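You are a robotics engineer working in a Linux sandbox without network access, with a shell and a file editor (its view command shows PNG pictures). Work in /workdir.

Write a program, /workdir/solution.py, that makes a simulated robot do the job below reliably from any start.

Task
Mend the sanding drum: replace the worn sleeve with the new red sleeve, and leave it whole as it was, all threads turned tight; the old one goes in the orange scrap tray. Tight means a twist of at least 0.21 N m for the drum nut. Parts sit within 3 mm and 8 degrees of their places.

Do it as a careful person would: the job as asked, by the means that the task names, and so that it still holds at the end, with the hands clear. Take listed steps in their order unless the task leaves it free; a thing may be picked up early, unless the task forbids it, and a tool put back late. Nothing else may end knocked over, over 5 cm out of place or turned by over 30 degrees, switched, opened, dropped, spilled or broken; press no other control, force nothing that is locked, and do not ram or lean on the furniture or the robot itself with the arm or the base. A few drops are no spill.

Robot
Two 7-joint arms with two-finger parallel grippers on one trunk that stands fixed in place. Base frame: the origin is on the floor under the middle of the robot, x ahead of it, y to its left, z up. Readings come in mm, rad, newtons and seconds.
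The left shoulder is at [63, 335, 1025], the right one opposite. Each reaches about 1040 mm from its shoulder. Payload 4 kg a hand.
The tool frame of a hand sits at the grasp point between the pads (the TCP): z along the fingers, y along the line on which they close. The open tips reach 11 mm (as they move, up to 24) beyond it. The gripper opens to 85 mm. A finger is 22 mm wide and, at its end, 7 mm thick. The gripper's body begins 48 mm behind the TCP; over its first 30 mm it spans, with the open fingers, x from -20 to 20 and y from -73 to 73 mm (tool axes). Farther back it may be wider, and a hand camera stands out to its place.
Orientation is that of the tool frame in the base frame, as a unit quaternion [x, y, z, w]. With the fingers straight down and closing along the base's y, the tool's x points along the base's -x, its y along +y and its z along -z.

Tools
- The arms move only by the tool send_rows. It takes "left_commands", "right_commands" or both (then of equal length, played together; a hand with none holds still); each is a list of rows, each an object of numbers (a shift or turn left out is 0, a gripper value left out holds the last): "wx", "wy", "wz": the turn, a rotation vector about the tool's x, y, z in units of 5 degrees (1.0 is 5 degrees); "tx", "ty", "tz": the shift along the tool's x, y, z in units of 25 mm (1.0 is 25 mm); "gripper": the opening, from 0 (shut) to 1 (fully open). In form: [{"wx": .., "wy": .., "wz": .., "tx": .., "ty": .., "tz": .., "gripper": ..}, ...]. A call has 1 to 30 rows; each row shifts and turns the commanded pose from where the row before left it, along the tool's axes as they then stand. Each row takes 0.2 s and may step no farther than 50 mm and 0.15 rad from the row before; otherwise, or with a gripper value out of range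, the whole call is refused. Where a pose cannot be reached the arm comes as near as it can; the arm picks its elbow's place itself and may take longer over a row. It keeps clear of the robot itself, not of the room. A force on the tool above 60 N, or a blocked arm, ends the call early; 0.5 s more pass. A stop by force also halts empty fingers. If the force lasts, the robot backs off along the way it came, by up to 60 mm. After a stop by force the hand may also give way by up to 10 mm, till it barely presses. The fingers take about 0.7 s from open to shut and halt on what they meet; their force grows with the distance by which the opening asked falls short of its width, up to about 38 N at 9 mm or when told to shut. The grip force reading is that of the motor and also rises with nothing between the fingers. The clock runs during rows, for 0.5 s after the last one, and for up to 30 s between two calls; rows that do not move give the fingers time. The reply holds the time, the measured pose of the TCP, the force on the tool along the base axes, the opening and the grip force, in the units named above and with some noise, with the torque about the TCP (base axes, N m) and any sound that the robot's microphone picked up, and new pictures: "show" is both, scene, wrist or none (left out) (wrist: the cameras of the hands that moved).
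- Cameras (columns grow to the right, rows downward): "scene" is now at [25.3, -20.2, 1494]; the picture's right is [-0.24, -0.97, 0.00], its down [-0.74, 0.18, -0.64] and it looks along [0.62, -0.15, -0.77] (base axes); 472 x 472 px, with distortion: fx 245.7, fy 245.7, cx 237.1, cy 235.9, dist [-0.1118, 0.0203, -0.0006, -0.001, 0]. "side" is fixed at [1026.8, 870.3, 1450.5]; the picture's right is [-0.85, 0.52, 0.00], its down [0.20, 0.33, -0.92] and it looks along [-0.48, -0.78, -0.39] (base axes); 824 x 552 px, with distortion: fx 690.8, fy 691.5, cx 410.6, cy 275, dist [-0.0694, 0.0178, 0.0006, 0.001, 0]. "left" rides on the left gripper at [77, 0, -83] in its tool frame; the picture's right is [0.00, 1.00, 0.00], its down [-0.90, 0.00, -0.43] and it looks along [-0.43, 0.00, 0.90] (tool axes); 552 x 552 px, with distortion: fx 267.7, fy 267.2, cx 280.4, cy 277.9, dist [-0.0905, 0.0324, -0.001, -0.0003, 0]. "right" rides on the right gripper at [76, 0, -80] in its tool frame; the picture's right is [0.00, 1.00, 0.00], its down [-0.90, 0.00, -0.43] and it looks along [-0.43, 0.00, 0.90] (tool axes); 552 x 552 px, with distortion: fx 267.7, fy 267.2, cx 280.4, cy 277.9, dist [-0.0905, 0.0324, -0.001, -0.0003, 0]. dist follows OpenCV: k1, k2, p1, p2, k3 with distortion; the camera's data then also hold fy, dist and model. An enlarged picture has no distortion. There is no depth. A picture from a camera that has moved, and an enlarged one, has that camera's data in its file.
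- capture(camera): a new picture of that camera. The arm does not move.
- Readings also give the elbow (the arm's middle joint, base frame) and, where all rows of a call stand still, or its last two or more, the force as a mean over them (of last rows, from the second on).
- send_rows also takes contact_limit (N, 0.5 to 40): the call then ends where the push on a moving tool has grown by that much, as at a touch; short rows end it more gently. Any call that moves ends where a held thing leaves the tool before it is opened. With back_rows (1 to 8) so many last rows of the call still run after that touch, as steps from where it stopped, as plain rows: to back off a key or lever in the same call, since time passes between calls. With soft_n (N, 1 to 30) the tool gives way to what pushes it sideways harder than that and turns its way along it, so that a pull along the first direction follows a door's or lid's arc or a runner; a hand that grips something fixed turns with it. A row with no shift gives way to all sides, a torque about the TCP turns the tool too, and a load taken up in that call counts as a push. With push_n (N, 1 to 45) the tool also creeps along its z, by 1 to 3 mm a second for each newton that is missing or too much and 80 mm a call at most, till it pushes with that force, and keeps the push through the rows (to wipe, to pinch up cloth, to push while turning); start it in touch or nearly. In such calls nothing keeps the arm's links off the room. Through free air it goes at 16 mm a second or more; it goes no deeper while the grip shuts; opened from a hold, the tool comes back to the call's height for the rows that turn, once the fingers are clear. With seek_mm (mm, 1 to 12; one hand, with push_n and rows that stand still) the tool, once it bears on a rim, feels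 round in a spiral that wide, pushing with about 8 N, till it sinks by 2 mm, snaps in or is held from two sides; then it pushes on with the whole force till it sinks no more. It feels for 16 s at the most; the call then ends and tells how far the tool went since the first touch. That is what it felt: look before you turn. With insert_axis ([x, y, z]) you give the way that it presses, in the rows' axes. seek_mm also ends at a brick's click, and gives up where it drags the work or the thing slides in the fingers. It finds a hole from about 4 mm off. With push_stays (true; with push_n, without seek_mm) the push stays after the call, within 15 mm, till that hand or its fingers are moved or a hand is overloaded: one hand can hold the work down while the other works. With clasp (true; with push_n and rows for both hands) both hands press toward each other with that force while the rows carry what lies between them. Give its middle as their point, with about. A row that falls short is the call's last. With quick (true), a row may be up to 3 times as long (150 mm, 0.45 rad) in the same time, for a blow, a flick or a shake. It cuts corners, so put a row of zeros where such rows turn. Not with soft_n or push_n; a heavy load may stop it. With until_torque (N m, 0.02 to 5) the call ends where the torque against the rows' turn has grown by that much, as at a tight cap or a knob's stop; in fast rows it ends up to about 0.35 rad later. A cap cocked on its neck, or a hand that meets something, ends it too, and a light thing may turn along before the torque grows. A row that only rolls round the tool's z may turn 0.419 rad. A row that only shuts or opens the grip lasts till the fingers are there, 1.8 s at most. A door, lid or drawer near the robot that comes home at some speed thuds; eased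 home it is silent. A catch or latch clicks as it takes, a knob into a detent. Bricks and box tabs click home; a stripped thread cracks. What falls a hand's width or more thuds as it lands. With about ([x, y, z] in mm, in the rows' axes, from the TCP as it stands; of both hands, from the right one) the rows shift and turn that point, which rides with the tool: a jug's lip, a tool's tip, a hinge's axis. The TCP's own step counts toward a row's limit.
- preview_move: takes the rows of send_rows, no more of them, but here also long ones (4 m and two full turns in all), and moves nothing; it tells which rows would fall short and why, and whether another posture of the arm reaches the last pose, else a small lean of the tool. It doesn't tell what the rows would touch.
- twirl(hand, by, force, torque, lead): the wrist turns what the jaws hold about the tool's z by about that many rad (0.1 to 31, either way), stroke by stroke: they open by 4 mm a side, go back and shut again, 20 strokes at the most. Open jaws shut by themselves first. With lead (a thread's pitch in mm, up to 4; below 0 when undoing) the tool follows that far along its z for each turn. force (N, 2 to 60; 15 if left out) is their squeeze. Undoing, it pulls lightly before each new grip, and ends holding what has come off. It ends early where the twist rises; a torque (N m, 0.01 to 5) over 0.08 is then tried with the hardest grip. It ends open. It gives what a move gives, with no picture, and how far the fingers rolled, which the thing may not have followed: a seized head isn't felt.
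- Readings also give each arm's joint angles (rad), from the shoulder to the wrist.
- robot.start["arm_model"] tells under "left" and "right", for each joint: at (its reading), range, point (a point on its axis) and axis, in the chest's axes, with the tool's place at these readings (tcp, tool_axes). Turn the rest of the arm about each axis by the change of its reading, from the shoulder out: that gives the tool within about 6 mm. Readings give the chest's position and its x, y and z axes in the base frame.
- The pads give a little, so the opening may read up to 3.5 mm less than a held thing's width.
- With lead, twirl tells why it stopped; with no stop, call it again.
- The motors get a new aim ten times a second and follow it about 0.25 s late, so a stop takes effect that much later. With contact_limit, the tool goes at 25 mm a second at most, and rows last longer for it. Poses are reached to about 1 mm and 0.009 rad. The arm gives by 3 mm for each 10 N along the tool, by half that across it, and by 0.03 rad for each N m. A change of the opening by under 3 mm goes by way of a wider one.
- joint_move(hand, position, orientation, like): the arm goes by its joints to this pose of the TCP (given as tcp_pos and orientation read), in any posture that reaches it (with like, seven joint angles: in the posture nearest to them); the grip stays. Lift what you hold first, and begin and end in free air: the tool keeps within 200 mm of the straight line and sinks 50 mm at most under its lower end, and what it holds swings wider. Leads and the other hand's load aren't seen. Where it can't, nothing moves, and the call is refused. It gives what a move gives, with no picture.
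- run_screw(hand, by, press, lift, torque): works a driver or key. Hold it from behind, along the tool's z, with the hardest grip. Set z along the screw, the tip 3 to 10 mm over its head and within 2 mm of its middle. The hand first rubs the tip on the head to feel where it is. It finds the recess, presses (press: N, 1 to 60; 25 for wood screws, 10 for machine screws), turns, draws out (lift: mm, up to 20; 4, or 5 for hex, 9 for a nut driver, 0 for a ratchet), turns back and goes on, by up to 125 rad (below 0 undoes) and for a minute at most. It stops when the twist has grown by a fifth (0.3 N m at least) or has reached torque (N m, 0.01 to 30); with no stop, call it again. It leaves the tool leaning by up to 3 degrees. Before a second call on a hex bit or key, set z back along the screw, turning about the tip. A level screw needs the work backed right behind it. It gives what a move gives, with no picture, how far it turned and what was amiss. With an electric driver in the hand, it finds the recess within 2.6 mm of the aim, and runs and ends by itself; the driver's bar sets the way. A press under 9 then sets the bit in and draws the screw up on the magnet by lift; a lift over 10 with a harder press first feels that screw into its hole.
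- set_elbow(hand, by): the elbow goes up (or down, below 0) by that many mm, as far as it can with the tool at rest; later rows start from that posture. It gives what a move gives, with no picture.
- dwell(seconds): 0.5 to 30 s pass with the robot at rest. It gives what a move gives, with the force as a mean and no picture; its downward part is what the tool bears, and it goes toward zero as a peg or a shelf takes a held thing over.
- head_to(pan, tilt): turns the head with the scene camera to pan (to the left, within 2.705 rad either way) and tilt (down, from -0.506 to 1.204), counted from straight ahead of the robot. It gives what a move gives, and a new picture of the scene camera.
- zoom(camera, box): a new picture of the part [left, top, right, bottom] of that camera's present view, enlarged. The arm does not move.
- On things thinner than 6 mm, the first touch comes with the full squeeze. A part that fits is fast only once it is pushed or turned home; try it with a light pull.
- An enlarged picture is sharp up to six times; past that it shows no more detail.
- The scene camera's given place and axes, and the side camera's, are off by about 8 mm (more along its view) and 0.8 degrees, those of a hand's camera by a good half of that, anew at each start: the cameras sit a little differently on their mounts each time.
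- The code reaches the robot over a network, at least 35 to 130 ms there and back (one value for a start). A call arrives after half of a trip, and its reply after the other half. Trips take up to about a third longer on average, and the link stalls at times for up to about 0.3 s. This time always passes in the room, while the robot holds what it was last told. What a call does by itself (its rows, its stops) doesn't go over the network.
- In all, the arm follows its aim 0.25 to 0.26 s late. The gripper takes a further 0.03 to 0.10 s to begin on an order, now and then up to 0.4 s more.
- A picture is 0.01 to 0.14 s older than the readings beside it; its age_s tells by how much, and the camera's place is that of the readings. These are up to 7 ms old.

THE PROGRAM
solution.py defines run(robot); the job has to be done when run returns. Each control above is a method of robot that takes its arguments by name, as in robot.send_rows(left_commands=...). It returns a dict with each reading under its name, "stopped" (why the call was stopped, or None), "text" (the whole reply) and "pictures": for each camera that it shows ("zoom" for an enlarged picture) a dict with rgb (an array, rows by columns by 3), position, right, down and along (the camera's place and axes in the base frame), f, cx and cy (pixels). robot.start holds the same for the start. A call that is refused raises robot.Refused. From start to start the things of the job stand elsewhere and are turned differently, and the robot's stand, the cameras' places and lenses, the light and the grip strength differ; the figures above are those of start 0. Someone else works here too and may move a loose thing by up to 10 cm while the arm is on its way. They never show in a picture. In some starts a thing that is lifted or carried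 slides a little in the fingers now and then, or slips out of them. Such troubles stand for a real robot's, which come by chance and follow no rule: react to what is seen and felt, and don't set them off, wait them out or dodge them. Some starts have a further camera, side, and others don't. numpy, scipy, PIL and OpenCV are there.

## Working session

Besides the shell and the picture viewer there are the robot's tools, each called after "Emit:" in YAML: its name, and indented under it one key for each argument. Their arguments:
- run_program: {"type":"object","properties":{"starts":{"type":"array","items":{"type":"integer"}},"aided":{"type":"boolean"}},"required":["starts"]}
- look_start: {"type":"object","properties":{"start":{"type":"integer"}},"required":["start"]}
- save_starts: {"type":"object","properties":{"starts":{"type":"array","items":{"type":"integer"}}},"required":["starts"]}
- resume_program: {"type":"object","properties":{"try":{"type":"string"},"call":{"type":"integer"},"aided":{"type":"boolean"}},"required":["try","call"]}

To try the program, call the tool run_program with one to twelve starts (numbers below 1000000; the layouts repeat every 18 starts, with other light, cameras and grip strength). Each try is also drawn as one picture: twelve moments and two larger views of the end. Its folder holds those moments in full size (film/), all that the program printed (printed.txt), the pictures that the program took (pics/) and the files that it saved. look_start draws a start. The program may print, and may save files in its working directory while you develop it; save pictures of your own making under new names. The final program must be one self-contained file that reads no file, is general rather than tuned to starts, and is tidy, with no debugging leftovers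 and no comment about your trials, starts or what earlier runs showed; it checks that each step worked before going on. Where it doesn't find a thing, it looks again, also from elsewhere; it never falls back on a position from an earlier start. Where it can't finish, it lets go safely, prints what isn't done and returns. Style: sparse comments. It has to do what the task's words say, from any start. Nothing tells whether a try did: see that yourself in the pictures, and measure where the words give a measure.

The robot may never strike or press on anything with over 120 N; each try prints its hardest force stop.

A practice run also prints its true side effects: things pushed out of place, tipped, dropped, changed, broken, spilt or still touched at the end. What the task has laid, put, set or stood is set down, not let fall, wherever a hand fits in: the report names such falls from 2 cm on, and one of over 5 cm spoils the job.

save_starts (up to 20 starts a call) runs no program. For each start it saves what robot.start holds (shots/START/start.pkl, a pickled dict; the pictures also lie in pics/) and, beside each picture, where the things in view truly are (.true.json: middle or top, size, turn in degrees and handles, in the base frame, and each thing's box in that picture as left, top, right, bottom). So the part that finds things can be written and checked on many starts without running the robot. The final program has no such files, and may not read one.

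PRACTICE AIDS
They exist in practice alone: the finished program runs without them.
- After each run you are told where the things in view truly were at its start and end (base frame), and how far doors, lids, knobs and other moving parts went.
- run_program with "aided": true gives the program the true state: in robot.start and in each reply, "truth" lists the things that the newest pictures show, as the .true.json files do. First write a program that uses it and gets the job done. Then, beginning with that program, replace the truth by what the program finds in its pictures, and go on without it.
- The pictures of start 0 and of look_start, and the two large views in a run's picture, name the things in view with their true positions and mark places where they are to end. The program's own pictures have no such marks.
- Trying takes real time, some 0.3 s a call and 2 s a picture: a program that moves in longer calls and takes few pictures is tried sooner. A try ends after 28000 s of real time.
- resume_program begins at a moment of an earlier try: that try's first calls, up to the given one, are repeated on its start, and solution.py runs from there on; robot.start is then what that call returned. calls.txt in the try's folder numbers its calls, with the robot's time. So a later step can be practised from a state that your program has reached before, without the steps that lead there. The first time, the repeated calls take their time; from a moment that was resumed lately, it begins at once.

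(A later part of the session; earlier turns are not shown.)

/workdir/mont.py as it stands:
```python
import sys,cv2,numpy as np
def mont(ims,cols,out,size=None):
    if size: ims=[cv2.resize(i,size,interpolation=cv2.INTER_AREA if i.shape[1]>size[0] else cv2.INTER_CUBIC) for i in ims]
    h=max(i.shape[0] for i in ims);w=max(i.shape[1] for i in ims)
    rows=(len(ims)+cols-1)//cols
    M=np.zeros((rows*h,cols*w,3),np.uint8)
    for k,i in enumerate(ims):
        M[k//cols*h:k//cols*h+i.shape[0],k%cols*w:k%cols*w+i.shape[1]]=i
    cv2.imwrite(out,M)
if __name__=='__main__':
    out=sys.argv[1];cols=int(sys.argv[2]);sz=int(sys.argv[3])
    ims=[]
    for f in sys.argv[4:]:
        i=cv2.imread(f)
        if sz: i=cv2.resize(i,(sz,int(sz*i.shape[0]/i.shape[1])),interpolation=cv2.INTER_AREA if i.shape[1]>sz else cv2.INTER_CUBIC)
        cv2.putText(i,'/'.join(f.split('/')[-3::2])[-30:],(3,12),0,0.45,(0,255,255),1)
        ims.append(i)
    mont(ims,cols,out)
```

```bash
cd /workdir; grep -v "joints allow" runs/006_start0/printed.txt | grep -v ^zoom | cut -c1-170; python3 mont.py v/a.png 5 380 $(ls runs/006_start0/pics/*.png | grep -v 000_ | head -15);  python3 mont.py v/b.png 3 640 $(ls runs/006_start0/pics/*.png | tail -3)
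```

```text
dwell t 240.1 [582.4, -11.1, 954.6] [ 0.46 -0.23 28.6 ] F [0.0, -0.5, -0.2] M [-0.01, 0.01, -0.03] w 42.9 0.0 q7 2.601 stop None
send_rows t 241.5 [584.6, -10.3, 949.8] [-0.11  0.    0.11] F [-0.1, -0.5, 0.9] M [-0.01, 0.0, 0.01] w 42.9 0.1 q7 2.133 stop None
send_rows t 242.7 [584.8, -10.5, 950.0] [-0.11  0.    0.11] F [-0.3, -1.6, -0.1] M [-0.01, -0.01, 0.02] w 30.0 37.7 q7 2.135 stop None
send_rows t 244.6 [582.5, -10.3, 975.6] [-0.11  0.    0.11] F [0.4, 0.4, -0.5] M [0.03, 0.01, 0.01] w 30.0 38.3 q7 2.149 stop None
send_rows t 245.4 [582.9, -10.4, 984.6] [-0.11  0.11  0.11] F [-0.6, 0.7, -1.2] M [-0.01, -0.02, -0.03] w 30.0 37.9 q7 2.162 stop None
send_rows t 247.5 [619.0, -189.0, 986.0] [0.   0.11 0.23] F [0.2, -0.4, -1.1] M [-0.03, -0.02, -0.05] w 30.0 38.2 q7 2.365 stop None
send_rows t 249.2 [620.7, -186.8, 847.5] [-0.34 -0.23 -0.46] F [0.4, -0.5, 0.4] M [0.0, -0.02, 0.03] w 30.0 37.4 q7 2.234 stop None
send_rows t 252.5 [618.4, -186.3, 835.8] [ 0.23 -0.23  0.34] F [0.3, -0.6, 0.0] M [-0.06, 0.01, -0.02] w 30.0 37.8 q7 2.234 stop stopped in row 14 (right hand): the force
send_rows t 253.5 [618.3, -186.3, 835.7] [ 0.23 -0.23  0.34] F [0.6, -0.3, -0.3] M [0.02, 0.03, 0.01] w 45.6 0.1 q7 2.234 stop None
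send_rows t 254.5 [619.8, -187.4, 886.8] [ 0.    0.11 -0.34] F [0.0, -0.2, 0.5] M [-0.01, 0.0, 0.0] w 85.3 0.1 q7 2.276 stop None
send_rows t 256.0 [617.5, -186.7, 982.4] [0.   0.11 0.23] F [-0.1, -0.5, -0.9] M [0.02, -0.03, -0.01] w 85.3 0.0 q7 2.361 stop None
send_rows t 257.8 [584.2, -10.8, 986.8] [-0.23  0.11  0.23] F [0.2, -1.0, -0.3] M [0.02, 0.0, 0.01] w 85.3 0.2 q7 2.173 stop None
send_rows t 258.7 [583.7, -11.1, 960.7] [ 0.23 -0.11 -0.23] F [0.1, 0.0, -0.3] M [0.02, 0.03, 0.01] w 85.3 0.1 q7 2.133 stop None
send_rows t 260.0 [582.2, -9.6, 930.1] [-0.23  0.11 -0.23] F [0.6, -0.1, 0.0] M [0.02, 0.01, 0.0] w 85.3 0.1 q7 2.107 stop None
send_rows t 260.7 [583.7, -11.5, 930.3] [0.23 0.   0.34] F [0.8, -0.5, -0.3] M [0.0, 0.0, -0.03] w 85.3 0.1 q7 2.117 stop None
send_rows t 262.4 [583.7, -11.5, 931.1] [0.23 0.   0.34] F [0.1, 0.3, 0.8] M [-0.02, 0.01, 0.02] w 51.7 38.2 q7 2.117 stop None
send_rows t 263.6 [583.7, -11.5, 931.1] [0.23 0.   0.34] F [-0.3, 0.7, -0.5] M [0.01, 0.01, -0.01] w 51.7 37.9 q7 2.117 stop None
send_rows t 265.6 [583.9, -10.3, 955.9] [0.23 0.   0.34] F [0.0, 0.9, -0.3] M [-0.02, 0.0, 0.02] w 51.7 37.7 q7 2.143 stop None
send_rows t 266.6 [583.7, -10.6, 984.7] [0.23 0.   0.46] F [0.1, -0.5, -0.9] M [0.01, 0.0, 0.03] w 51.7 37.5 q7 2.169 stop None
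send_rows t 268.5 [570.8, -135.2, 984.8] [ 0.11  0.11 -0.23] F [1.0, 1.0, 0.1] M [0.06, -0.02, 0.0] w 51.7 37.9 q7 2.189 stop None
send_rows t 270.1 [573.5, -134.7, 842.7] [-0.23 -0.34 -0.11] F [0.3, -0.6, -0.6] M [0.02, -0.01, 0.02] w 51.7 37.8 q7 2.063 stop None
send_rows t 273.4 [572.1, -134.7, 832.3] [-0.11 -0.34 -0.11] F [0.4, 1.0, 1.4] M [0.02, 0.01, 0.05] w 51.7 37.9 q7 2.056 stop stopped in row 14 (right hand): the force on
send_rows t 274.4 [572.6, -134.9, 832.2] [ 0.    0.23 -0.11] F [0.5, 0.3, 0.0] M [-0.03, 0.04, 0.03] w 67.8 0.1 q7 2.065 stop None
send_rows t 275.4 [572.2, -133.3, 882.0] [ 0.   -0.23  0.34] F [0.7, -0.2, -0.7] M [-0.03, 0.0, 0.01] w 85.1 0.1 q7 2.105 stop None
send_rows t 277.0 [571.8, -134.7, 985.4] [ 0.23  0.11 -0.23] F [0.0, 0.8, -0.1] M [-0.01, 0.04, 0.02] w 85.1 0.1 q7 2.196 stop None
send_rows t 278.6 [584.0, -10.6, 984.0] [-0.34  0.11  0.23] F [-0.1, 0.1, 0.3] M [-0.04, 0.04, 0.01] w 85.1 0.1 q7 2.178 stop None
send_rows t 279.4 [582.5, -9.2, 960.9] [ 0.11 -0.11 -0.23] F [-0.3, 0.7, 0.5] M [0.0, -0.03, 0.02] w 85.1 0.1 q7 2.129 stop None
send_rows t 281.2 [585.2, -13.0, 911.1] [ 0.11 -0.11  0.23] F [-0.2, -0.2, -0.2] M [0.0, 0.0, 0.01] w 85.1 0.1 q7 2.103 stop None
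send_rows t 282.2 [582.8, -9.7, 913.0] [-0.34  0.   -0.23] F [-0.4, 0.9, -0.4] M [-0.05, 0.0, 0.02] w 85.1 0.1 q7 2.093 stop None
send_rows t 283.9 [582.8, -10.3, 912.6] [-0.23 -0.11 -0.23] F [0.2, -0.1, -0.2] M [0.02, 0.0, 0.01] w 51.0 37.4 q7 2.091 stop None
send_rows t 285.1 [582.8, -10.3, 912.6] [-0.23 -0.11 -0.23] F [0.1, -0.1, 1.1] M [0.01, -0.02, -0.02] w 51.0 37.2 q7 2.091 stop None
send_rows t 287.1 [583.6, -11.0, 938.6] [-0.23 -0.11 -0.23] F [0.7, 0.1, -0.5] M [0.01, 0.0, -0.01] w 51.0 37.3 q7 2.119 stop None
send_rows t 288.3 [582.6, -11.2, 985.1] [-0.23 -0.11 -0.23] F [0.8, -0.1, -0.7] M [0.0, 0.01, 0.01] w 51.0 37.6 q7 2.161 stop None
send_rows t 289.7 [508.4, -71.7, 985.9] [ 0.11 -0.11  0.11] F [-0.5, 0.1, 0.8] M [-0.01, 0.01, -0.01] w 51.0 37.9 q7 1.991 stop None
send_rows t 291.4 [508.9, -69.1, 850.4] [0.   0.   0.11] F [1.1, 0.0, 0.7] M [-0.02, 0.01, 0.02] w 51.0 37.2 q7 1.873 stop None
send_rows t 294.5 [510.0, -70.5, 839.5] [0.   0.11 0.11] F [-0.4, -0.9, 0.9] M [0.0, -0.02, -0.02] w 51.0 37.7 q7 1.869 stop stopped in row 13 (right hand): the force on 
send_rows t 295.5 [510.0, -70.5, 839.5] [0.   0.11 0.11] F [0.2, 0.1, 0.6] M [0.02, 0.01, -0.01] w 67.4 0.1 q7 1.869 stop None
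send_rows t 296.5 [507.5, -71.6, 890.1] [0.11 0.   0.11] F [0.7, -0.4, -0.1] M [0.0, 0.01, 0.02] w 85.2 0.0 q7 1.911 stop None
send_rows t 297.9 [510.7, -69.1, 984.5] [ 0.11  0.11 -0.46] F [-0.3, -0.9, -0.4] M [0.03, 0.0, 0.03] w 85.2 0.1 q7 1.995 stop None
send_rows t 299.3 [582.4, -12.1, 984.1] [-0.57  0.23  0.23] F [0.8, 0.1, -1.2] M [0.0, 0.02, -0.01] w 85.2 0.2 q7 2.176 stop None
send_rows t 300.1 [582.9, -9.4, 961.8] [ 0.34 -0.34 -0.34] F [0.8, 0.1, 0.6] M [-0.05, 0.0, 0.0] w 85.2 0.2 q7 2.128 stop None
send_rows t 302.3 [583.2, -10.9, 895.6] [-0.23 -0.11  0.23] F [-0.3, -1.7, -0.3] M [0.0, 0.02, 0.04] w 85.2 0.0 q7 2.087 stop None
send_rows t 303.1 [583.7, -10.3, 895.9] [0.46 0.34 0.23] F [-0.1, 0.5, -0.9] M [0.02, 0.02, 0.01] w 85.2 0.1 q7 2.093 stop None
send_rows t 304.7 [583.6, -10.3, 895.9] [0.34 0.23 0.23] F [-0.2, -1.1, -0.6] M [-0.03, -0.02, 0.03] w 53.6 37.6 q7 2.093 stop None
send_rows t 305.9 [583.6, -10.3, 895.9] [0.34 0.23 0.23] F [1.0, -0.1, 0.2] M [-0.02, -0.01, 0.0] w 53.6 37.7 q7 2.093 stop None
send_rows t 307.9 [583.1, -9.6, 920.3] [0.34 0.23 0.23] F [-0.4, -1.0, 0.0] M [0.01, 0.03, -0.03] w 53.6 37.7 q7 2.114 stop None
send_rows t 309.3 [582.2, -10.8, 985.4] [0.34 0.23 0.23] F [0.9, -0.2, -1.2] M [0.0, 0.01, -0.02] w 53.6 37.7 q7 2.175 stop None
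send_rows t 311.1 [458.5, -22.1, 985.2] [0.11 0.   0.  ] F [0.2, 0.4, 0.2] M [0.01, 0.0, -0.02] w 53.6 37.4 q7 1.855 stop None
send_rows t 312.7 [460.0, -22.3, 841.4] [-0.11  0.    0.  ] F [0.3, 0.2, 0.6] M [-0.01, -0.04, 0.0] w 53.6 37.4 q7 1.719 stop None
send_rows t 316.1 [461.5, -21.7, 831.0] [-0.11  0.11  0.  ] F [-0.4, -0.4, 1.0] M [-0.01, 0.03, -0.01] w 53.6 37.2 q7 1.716 stop stopped in row 14 (right hand): the force
send_rows t 317.3 [461.5, -21.7, 831.0] [-0.11  0.11  0.  ] F [-0.3, 0.3, 0.8] M [-0.02, -0.01, 0.02] w 70.3 0.0 q7 1.716 stop None
send_rows t 318.3 [459.5, -21.1, 882.7] [0. 0. 0.] F [0.7, -0.1, 0.3] M [0.03, 0.04, 0.02] w 85.1 0.0 q7 1.761 stop None
send_rows t 319.8 [457.6, -19.9, 985.6] [0. 0. 0.] F [-0.6, -0.8, 0.2] M [0.0, -0.01, 0.01] w 85.1 0.1 q7 1.85 stop None
send_rows t 321.5 [583.6, -12.1, 983.6] [ 0.    0.   -0.34] F [0.2, 0.3, 0.2] M [0.03, -0.03, 0.0] w 85.1 0.1 q7 2.164 stop None
send_rows t 322.3 [582.9, -11.4, 960.7] [ 0.   -0.11  0.23] F [-0.3, 0.8, 0.0] M [-0.03, -0.02, 0.0] w 85.1 0.0 q7 2.147 stop None
send_rows t 324.8 [584.7, -10.3, 881.1] [ 0.   -0.11  0.23] F [-0.8, -0.5, 4.7] M [0.0, 0.0, 0.02] w 85.1 0.0 q7 2.08 stop None
send_rows t 325.6 [583.7, -9.4, 881.0] [ 0.23 -0.34 -0.34] F [0.3, -1.3, 8.6] M [-0.01, 0.04, -0.01] w 85.1 0.1 q7 2.063 stop None
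send_rows t 327.4 [583.7, -9.6, 881.0] [ 0.23 -0.23 -0.23] F [-0.7, -1.0, 8.3] M [-0.05, 0.12, 0.03] w 51.2 38.0 q7 2.072 stop None
send_rows t 328.6 [583.7, -9.5, 881.0] [ 0.23 -0.23 -0.23] F [-0.4, -1.0, 8.1] M [-0.05, 0.07, 0.0] w 51.2 37.7 q7 2.072 stop None
send_rows t 330.6 [582.9, -10.6, 901.3] [ 0.23  0.   -0.11] F [-0.8, 0.0, -0.1] M [0.01, 0.0, 0.01] w 51.2 38.1 q7 2.089 stop None
send_rows t 332.2 [584.9, -10.7, 986.1] [-0.23  0.   -0.57] F [0.7, -0.7, -0.7] M [0.03, -0.02, -0.01] w 51.2 37.3 q7 2.169 stop None
send_rows t 333.9 [677.0, -104.4, 983.1] [0.34 0.   0.11] F [0.3, 0.0, -0.8] M [-0.02, -0.04, 0.02] w 51.2 37.6 q7 2.515 stop None
send_rows t 335.5 [679.0, -106.7, 854.6] [0. 0. 0.] F [0.0, -0.4, -0.2] M [-0.02, 0.02, -0.03] w 51.2 37.5 q7 2.379 stop None
send_rows t 338.4 [679.9, -106.9, 846.2] [0.11 0.   0.  ] F [0.5, 0.4, 0.6] M [-0.02, -0.01, 0.0] w 51.2 38.0 q7 2.377 stop stopped in row 12 (right hand): the force on t
send_rows t 339.4 [679.9, -106.9, 846.1] [0.11 0.   0.  ] F [0.0, -0.4, 0.3] M [0.01, -0.01, -0.02] w 67.5 0.1 q7 2.377 stop None
send_rows t 340.4 [678.1, -106.6, 894.1] [-0.34  0.    0.11] F [0.2, -0.4, -0.9] M [-0.01, 0.0, 0.02] w 85.1 0.1 q7 2.414 stop None
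send_rows t 341.9 [679.4, -106.2, 982.5] [ 0.34 -0.11  0.  ] F [-0.9, -0.3, -0.3] M [0.0, -0.03, -0.02] w 85.1 0.0 q7 2.532 stop None
send_rows t 343.4 [584.5, -9.9, 986.9] [-0.34  0.11 -0.23] F [-0.5, 0.0, -0.1] M [-0.01, -0.01, 0.04] w 85.1 0.1 q7 2.183 stop None
send_rows t 344.2 [582.6, -10.4, 961.0] [ 0.34 -0.11  0.46] F [-0.2, 0.2, 0.2] M [-0.04, -0.03, 0.03] w 85.1 0.1 q7 2.147 stop None
send_rows t 345.5 [540.9, -9.5, 1019.0] [-0.11  0.   -0.11] F [0.2, 0.0, -0.1] M [-0.03, 0.03, -0.01] w 85.1 0.1 q7 2.086 stop None
capture ['stopped', 'text', 'taken', 'truth', 'pictures'] taken
```

View /workdir/v/a.png

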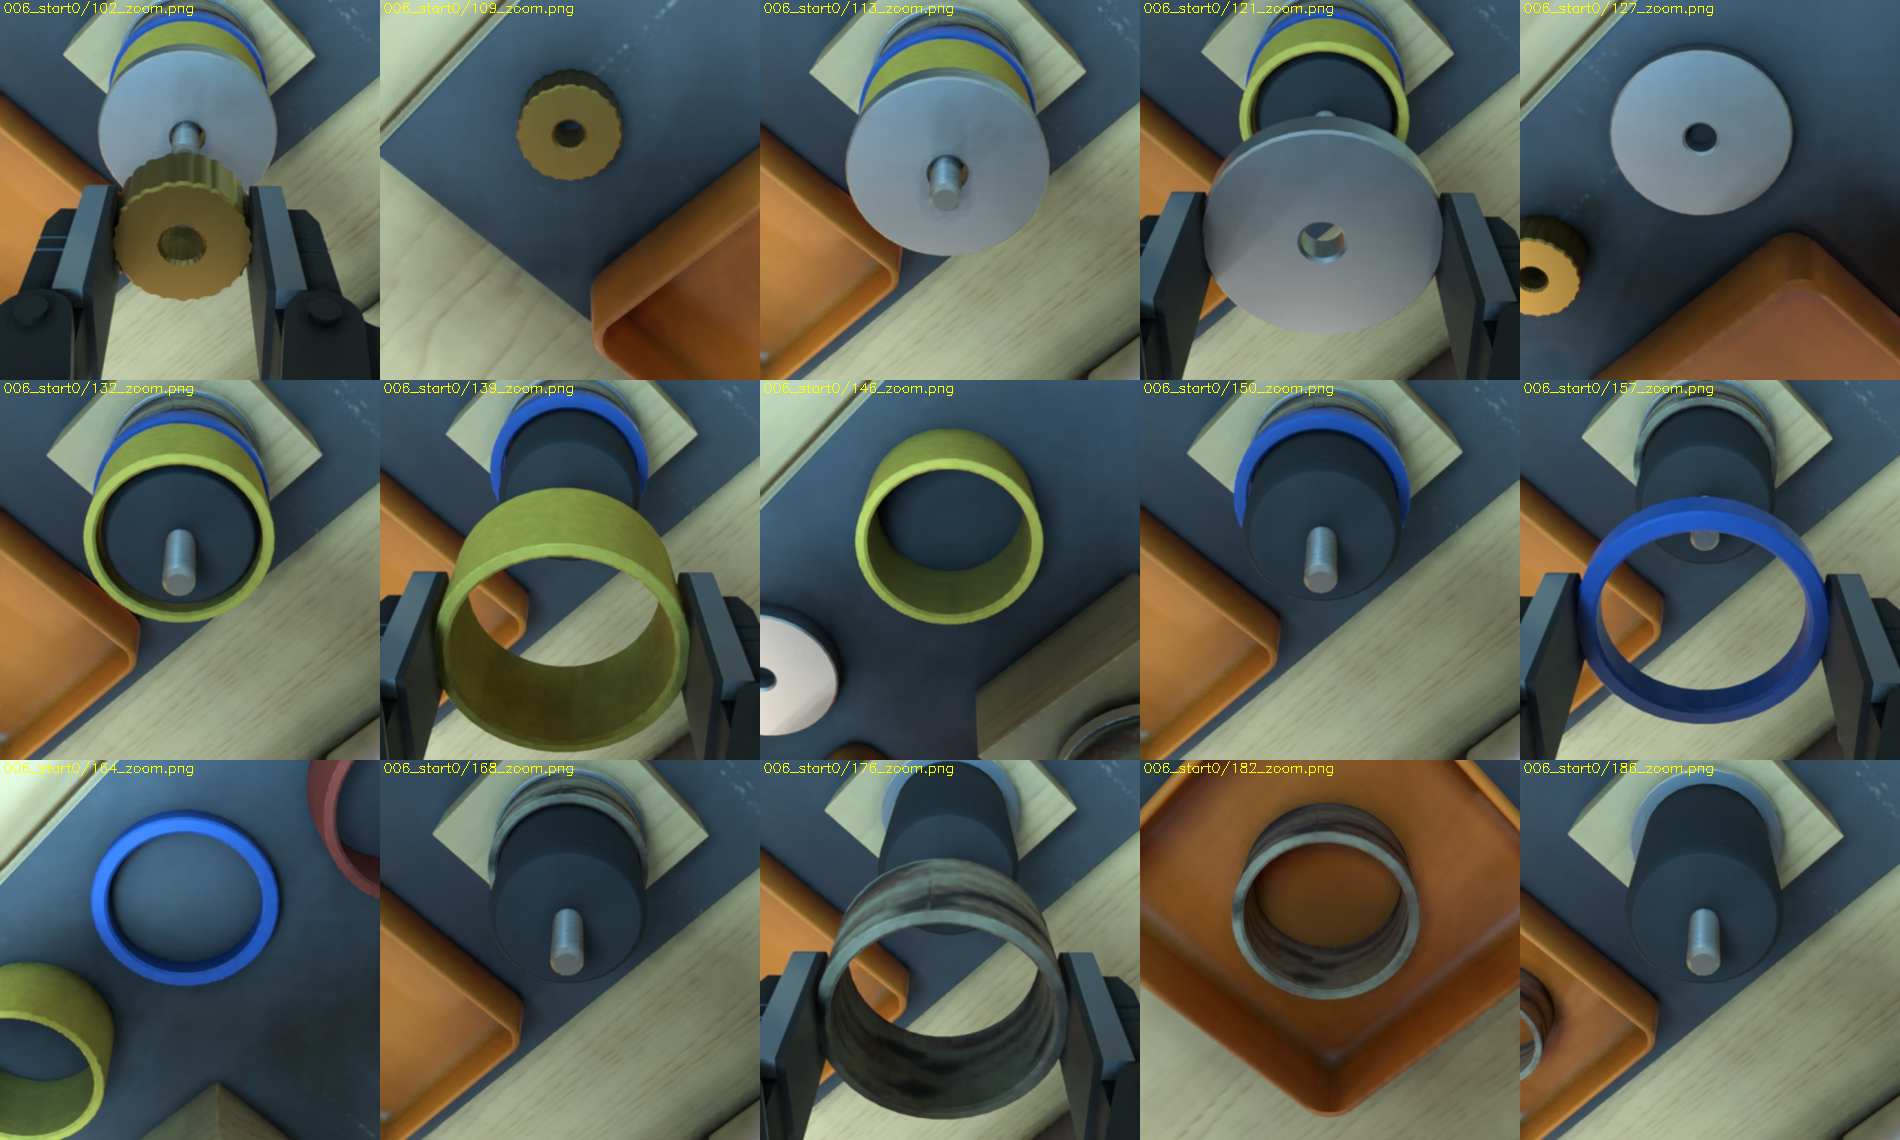

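View /workdir/v/b.png

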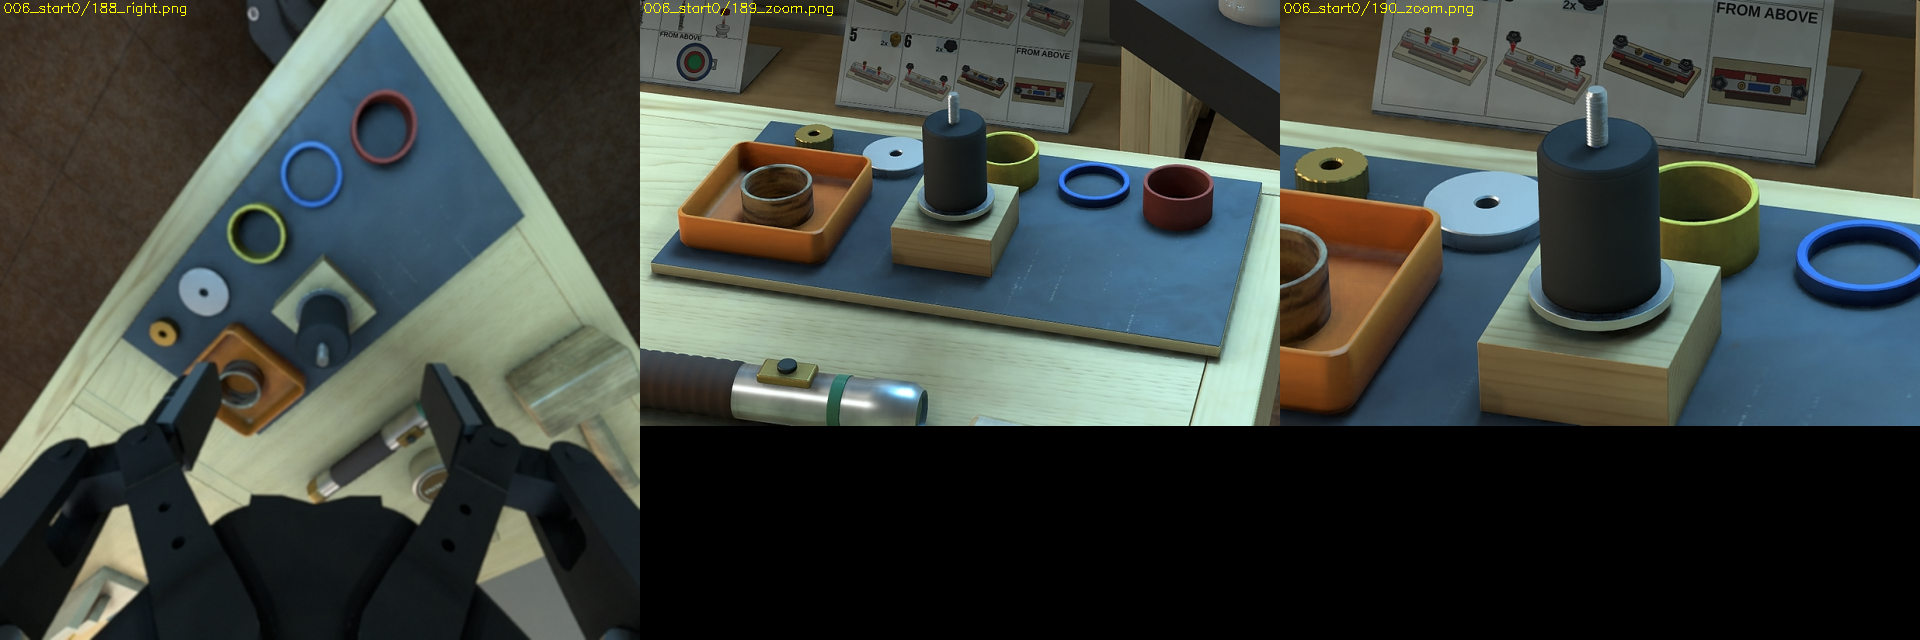

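```bash
cd /workdir; for r in runs/*; do echo $r; ls -l --time-style=full-iso $r | awk '{print $7,$9}' | sort | cut -c1-8,19- | tr '\n' ';'; echo; done; python3 - <<'E'
import pickle,glob,numpy as np
for f in sorted(glob.glob('runs/00[346]*/*.pkl')):
    d=pickle.load(open(f,'rb'));p=d['pic']
    if 'side' in f: continue
    print(f,np.round(d['rot'].T@(p['position']-d['pos']),2),np.round(d['rot'].T@p['along'],4),np.round(d['rot'].T@p['right'],4),p['f'],p['cx'],p['cy'],p['age_s'])
E
```

```text
runs/002_start0
 ;00:00:00 calls.txt;00:00:00 film.png;18:14:17 solution.py;18:14:28 pics;18:14:28 printed.txt;18:14:36 film;
runs/003_start0
 ;00:00:00 calls.txt;00:00:00 film.png;18:15:26 solution.py;18:15:39 a.pkl;18:15:40 b.pkl;18:15:43 c.pkl;18:15:44 d.pkl;18:15:51 e.pkl;18:18:11 pics;18:18:11 printed.txt;18:18:11 f.pkl;18:18:24 film;
runs/004_start0
 ;00:00:00 calls.txt;00:00:00 film.png;18:19:32 solution.py;18:37:00 a.pkl;18:37:06 b.pkl;18:37:08 pics;18:37:08 printed.txt;18:37:08 c.pkl;18:37:31 film;
runs/005_start0
 ;00:00:00 calls.txt;00:00:00 film.png;18:38:51 solution.py;18:49:19 pics;18:49:26 printed.txt;18:49:45 film;
runs/006_start0
 ;00:00:00 calls.txt;00:00:00 film.png;18:50:38 solution.py;19:02:29 nut1.pkl;19:02:46 nut2.pkl;19:02:52 nut3.pkl;19:03:10 plate1.pkl;19:03:26 plate2.pkl;19:03:33 plate3.pkl;19:03:51 yellow1.pkl;19:04:07 yellow2.pkl;19:04:13 yellow3.pkl;19:04:31 ring1.pkl;19:04:49 ring2.pkl;19:04:55 ring3.pkl;19:05:20 worn1.pkl;19:05:37 worn2.pkl;19:05:43 worn3.pkl;19:05:46 all.pkl;19:05:49 side.pkl;19:05:51 pics;19:05:51 printed.txt;19:05:51 side2.pkl;19:06:15 film;
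runs/003_start0/a.pkl [ 76.1   0.2 -80.9] [-4.322e-01  6.000e-04  9.018e-01] [ 5.e-04  1.e+00 -4.e-04] 267.7 280.4 277.9 0.03
runs/003_start0/b.pkl [ 76.1   0.1 -80.8] [-4.322e-01  5.000e-04  9.018e-01] [ 4.e-04  1.e+00 -4.e-04] 711.3 276.9 437.2 0.019
runs/003_start0/c.pkl [ 7.61e+01  4.00e-02 -8.07e+01] [-4.320e-01  7.000e-04  9.019e-01] [-5.e-04  1.e+00 -1.e-03] 267.7 280.4 277.9 0.04
runs/003_start0/d.pkl [ 76.1    0.14 -80.7 ] [-0.4319  0.0011  0.9019] [-3.0e-04  1.0e+00 -1.3e-03] 719.2 276.9 325.9 0.039
runs/003_start0/e.pkl [ 7.634e+01 -1.000e-02 -8.095e+01] [-4.320e-01  4.000e-04  9.019e-01] [ 1.e-04  1.e+00 -3.e-04] 267.7 280.4 277.9 0.021
runs/003_start0/f.pkl [ 76.39   0.42 -80.8 ] [-4.314e-01 -9.000e-04  9.022e-01] [0.0012 1.0001 0.0014] 267.7 280.4 277.9 0.02
runs/004_start0/a.pkl [ 75.13  -0.75 -80.92] [-0.4294  0.0026  0.9031] [-9.0000e-04  1.0001e+00 -3.4000e-03] 267.7 280.4 277.9 0.036
runs/004_start0/b.pkl [ 75.34  -0.61 -80.69] [-0.4302  0.0022  0.9027] [-6.0e-04  1.0e+00 -2.8e-03] 267.7 280.4 277.9 0.04
runs/004_start0/c.pkl [ 75.41  -0.54 -80.59] [-0.4303  0.0022  0.9026] [-6.0e-04  1.0e+00 -2.8e-03] 904.1 277.2 198.3 0.03
runs/006_start0/all.pkl [ 76.2    0.29 -81.2 ] [-4.311e-01 -4.000e-04  9.023e-01] [1.e-04 1.e+00 5.e-04] 267.7 280.4 277.9 0.035
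runs/006_start0/nut1.pkl [ 76.46  -0.31 -80.55] [-4.328e-01  2.000e-04  9.015e-01] [1.e-03 1.e+00 3.e-04] 904.1 277.2 198.3 0.032
runs/006_start0/nut2.pkl [ 76.36  -0.16 -80.55] [-4.317e-01  5.000e-04  9.020e-01] [1.8e-03 1.0e+00 3.0e-04] 904.1 277.2 198.3 0.035
runs/006_start0/nut3.pkl [ 75.84  -0.18 -80.75] [-0.431   0.0023  0.9023] [ 0.001   1.     -0.0021] 904.1 277.2 198.3 0.039
runs/006_start0/plate1.pkl [ 76.2    0.13 -80.5 ] [-0.4318 -0.0014  0.9019] [-1.6e-03  1.0e+00  7.0e-04] 904.1 277.2 198.3 0.024
runs/006_start0/plate2.pkl [ 76.38   0.56 -80.71] [-0.4322 -0.0015  0.9018] [-0.001   1.      0.0013] 904.1 277.2 198.3 0.046
runs/006_start0/plate3.pkl [ 76.14  -0.44 -80.55] [-4.317e-01 -9.000e-04  9.020e-01] [-4.e-04  1.e+00  8.e-04] 904.1 277.2 198.3 0.04
runs/006_start0/ring1.pkl [ 76.02   0.29 -80.7 ] [-4.305e-01 -5.000e-04  9.026e-01] [-2.e-04  1.e+00  5.e-04] 904.1 277.2 198.3 0.031
runs/006_start0/ring2.pkl [ 76.4   0.2 -81. ] [-4.314e-01 -6.000e-04  9.022e-01] [6.e-04 1.e+00 1.e-03] 904.1 277.2 198.3 0.027
runs/006_start0/ring3.pkl [ 7.624e+01  1.000e-02 -8.065e+01] [-0.4312 -0.0013  0.9023] [-8.0e-04  1.0e+00  1.1e-03] 904.1 277.2 198.3 0.022
runs/006_start0/worn1.pkl [ 7.631e+01  1.000e-02 -8.060e+01] [-4.310e-01  4.000e-04  9.023e-01] [-7.e-04  1.e+00 -7.e-04] 904.1 277.2 198.3 0.028
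runs/006_start0/worn2.pkl [ 76.1   -0.13 -80.7 ] [-4.310e-01  9.000e-04  9.023e-01] [-7.0e-04  1.0e+00 -1.3e-03] 904.1 277.2 198.3 0.016
runs/006_start0/worn3.pkl [ 75.85  -0.41 -80.46] [-4.308e-01 -5.000e-04  9.024e-01] [-2.e-04  1.e+00  5.e-04] 904.1 277.2 198.3 0.027
runs/006_start0/yellow1.pkl [ 75.94  -0.13 -80.95] [-4.308e-01  4.000e-04  9.025e-01] [1.e-03 1.e+00 1.e-04] 904.1 277.2 198.3 0.021
runs/006_start0/yellow2.pkl [ 76.2    0.31 -80.8 ] [-0.4313 -0.0014  0.9022] [-4.0e-04  1.0e+00  1.4e-03] 904.1 277.2 198.3 0.025
runs/006_start0/yellow3.pkl [ 76.22  -0.38 -80.26] [-0.4313 -0.0012  0.9022] [6.0e-04 1.0e+00 1.5e-03] 904.1 277.2 198.3 0.041
```

```bash
cd /workdir; cat > lib1.py <<'E'
import numpy as np, pickle, cv2, time
from scipy.spatial.transform import Rotation as Rot
np.set_printoptions(precision=2,suppress=True,linewidth=200)
def down(yaw):
    return Rot.from_euler('z',yaw).as_matrix()@np.diag([-1.,1,-1])
class Arm:
    def __init__(s,robot,hand):
        s.r=robot;s.h=hand;s.last=robot.start;s.cp=s.pos();s.cR=s.rot()
    def pos(s): return np.array(s.last[s.h+'_tcp_pos'],float)
    def rot(s): return Rot.from_quat(s.last[s.h+'_orientation']).as_matrix()
    def call(s,name,tag='',**k):
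        l=getattr(s.r,name)(**k);h=s.h
        if h+'_tcp_pos' in l:
            s.last=l
            print(name,tag,'t',l['time_s'],l[h+'_tcp_pos'],'err',s.pos()-s.cp,Rot.from_matrix(s.rot()@s.cR.T).as_rotvec(degrees=True),'F',l[h+'_ft_force'],'M',l[h+'_moment'],'w',l[h+'_width'],l[h+'_grip_force'],'q7',l[h+'_joint angles'][6],l['stopped'] or '')
        return l
    def rows(s,rows,tag='',**k):
        for r in rows:
            s.cp=s.cp+s.cR@np.array([r.get('t'+a,0) for a in 'xyz'])*25
            s.cR=s.cR@Rot.from_rotvec(np.radians([5*r.get('w'+a,0) for a in 'xyz'])).as_matrix()
        l=s.call('send_rows',tag,**{s.h+'_commands':rows},**k)
        if l['stopped']: s.cp=s.pos()
        return l
    def plan(s,p,R=None,step=40,turn=0.145,grip=None):
        p0,R0=s.cp,s.cR
        if R is None:R=R0
        rv=Rot.from_matrix(R0.T@R).as_rotvec();d=np.array(p)-p0
        n=int(max(1,np.ceil(np.linalg.norm(d)/step),np.ceil(np.linalg.norm(rv)/turn)))
        out=[]
        for i in range(n):
            Ri=R0@Rot.from_rotvec(rv*i/n).as_matrix()
            t=Ri.T@d/n/25;w=np.degrees(rv/n)/5
            r=dict(tx=t[0],ty=t[1],tz=t[2],wx=w[0],wy=w[1],wz=w[2])
            if grip is not None:r['gripper']=grip
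            out.append({a:float(b) for a,b in r.items()})
        return out
    def go(s,p,R=None,step=40,grip=None,tag='',**k):
        rows=s.plan(p,R,step,grip=grip)
        for i in range(0,len(rows),30): l=s.rows(rows[i:i+30],tag,**k)
        return l
    def roll(s,ang):
        n=int(np.ceil(abs(ang)/0.41));return s.rows([dict(wz=float(np.degrees(ang/n)/5))]*n,'roll')
    def grip(s,g,**k): return s.rows([dict(gripper=g)],**k)
    def snap(s,tag,box=None,cam=None):
        cam=cam or s.h
        l=s.call('zoom',camera=cam,box=[int(b) for b in box]) if box is not None else s.call('capture',camera=cam)
        p=l['pictures']['zoom' if box is not None else cam]
        pickle.dump(dict(pic=p,pos=s.pos(),rot=s.rot(),cp=s.cp,cR=s.cR,width=s.last[s.h+'_width'],truth=l.get('truth')),open(f'{tag}.pkl','wb'))
        if cam==s.h: print('   snap',tag,s.rot().T@(p['position']-s.pos()))
        return p
    def look(s,tag,P,half):
        c=s.rot().T@(np.array(P)-s.pos())-[77,0,-82]
        x=c[1];y=c@[-.902,0,-.431];z=c@[-.431,0,.902]
        u=280+268*x/z;v=278+268*y/z;h=max(46,268*half/z)
        return s.snap(tag,[u-h,v-h,u+h,v+h])
def truth(l): return {x['name']:x for x in l['truth']}
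E
cat > solution.py <<'E'
exec(open('/workdir/lib1.py').read())
def run(robot):
    T=truth(robot.start)
    c=np.array(T['drum nut']['centre'])+[0,0,7]
    B=np.array(T['drum repair board']['centre'])
    a=Arm(robot,'right');b=Arm(robot,'left')
    b.go([330,330,1200])
    a.go([B[0]-40,B[1],1120],down(0))
    a.snap('survey');a.snap('scene',cam='scene')
    a.look('survey_z',c,60)
    a.go(c+[0,0,130],down(0));a.look('c0',c,45)
    a.go(c+[0,0,40],down(0));a.look('c1',c,36)
    a.call('dwell',seconds=0.5);a.look('c1b',c,36)
    a.rows([{}],'zero')
    for d in ([.3,0,0],[.3,0,0],[0,.3,0],[0,-.3,0],[-.6,0,0],[0,0,-1],[0,0,1]):
        a.go(a.cp+d,tag=str(d))
    a.look('c1c',c,36)
    for i in range(3):
        a.roll(np.pi/2);a.look(f'c{2+i}',c,36)
    a.go(c+[0,0,130]);a.look('c5',c,45)
    a.roll(-np.pi/2);a.look('c6',c,45)
    R=a.cR
    for i,t in enumerate(([0.4,0,0],[-0.4,0,0])):
        Rt=R@Rot.from_rotvec(t).as_matrix()
        a.go(c-Rt[:,2]*60,Rt);a.look(f'c{7+i}',c,36)
    a.go(c+[0,0,35],R,grip=0)
    a.go(c+[0,0,18],R,step=2,contact_limit=3)
    a.rows([{}]*3)
    a.snap('touch')
E
```

```text
(no output)
```

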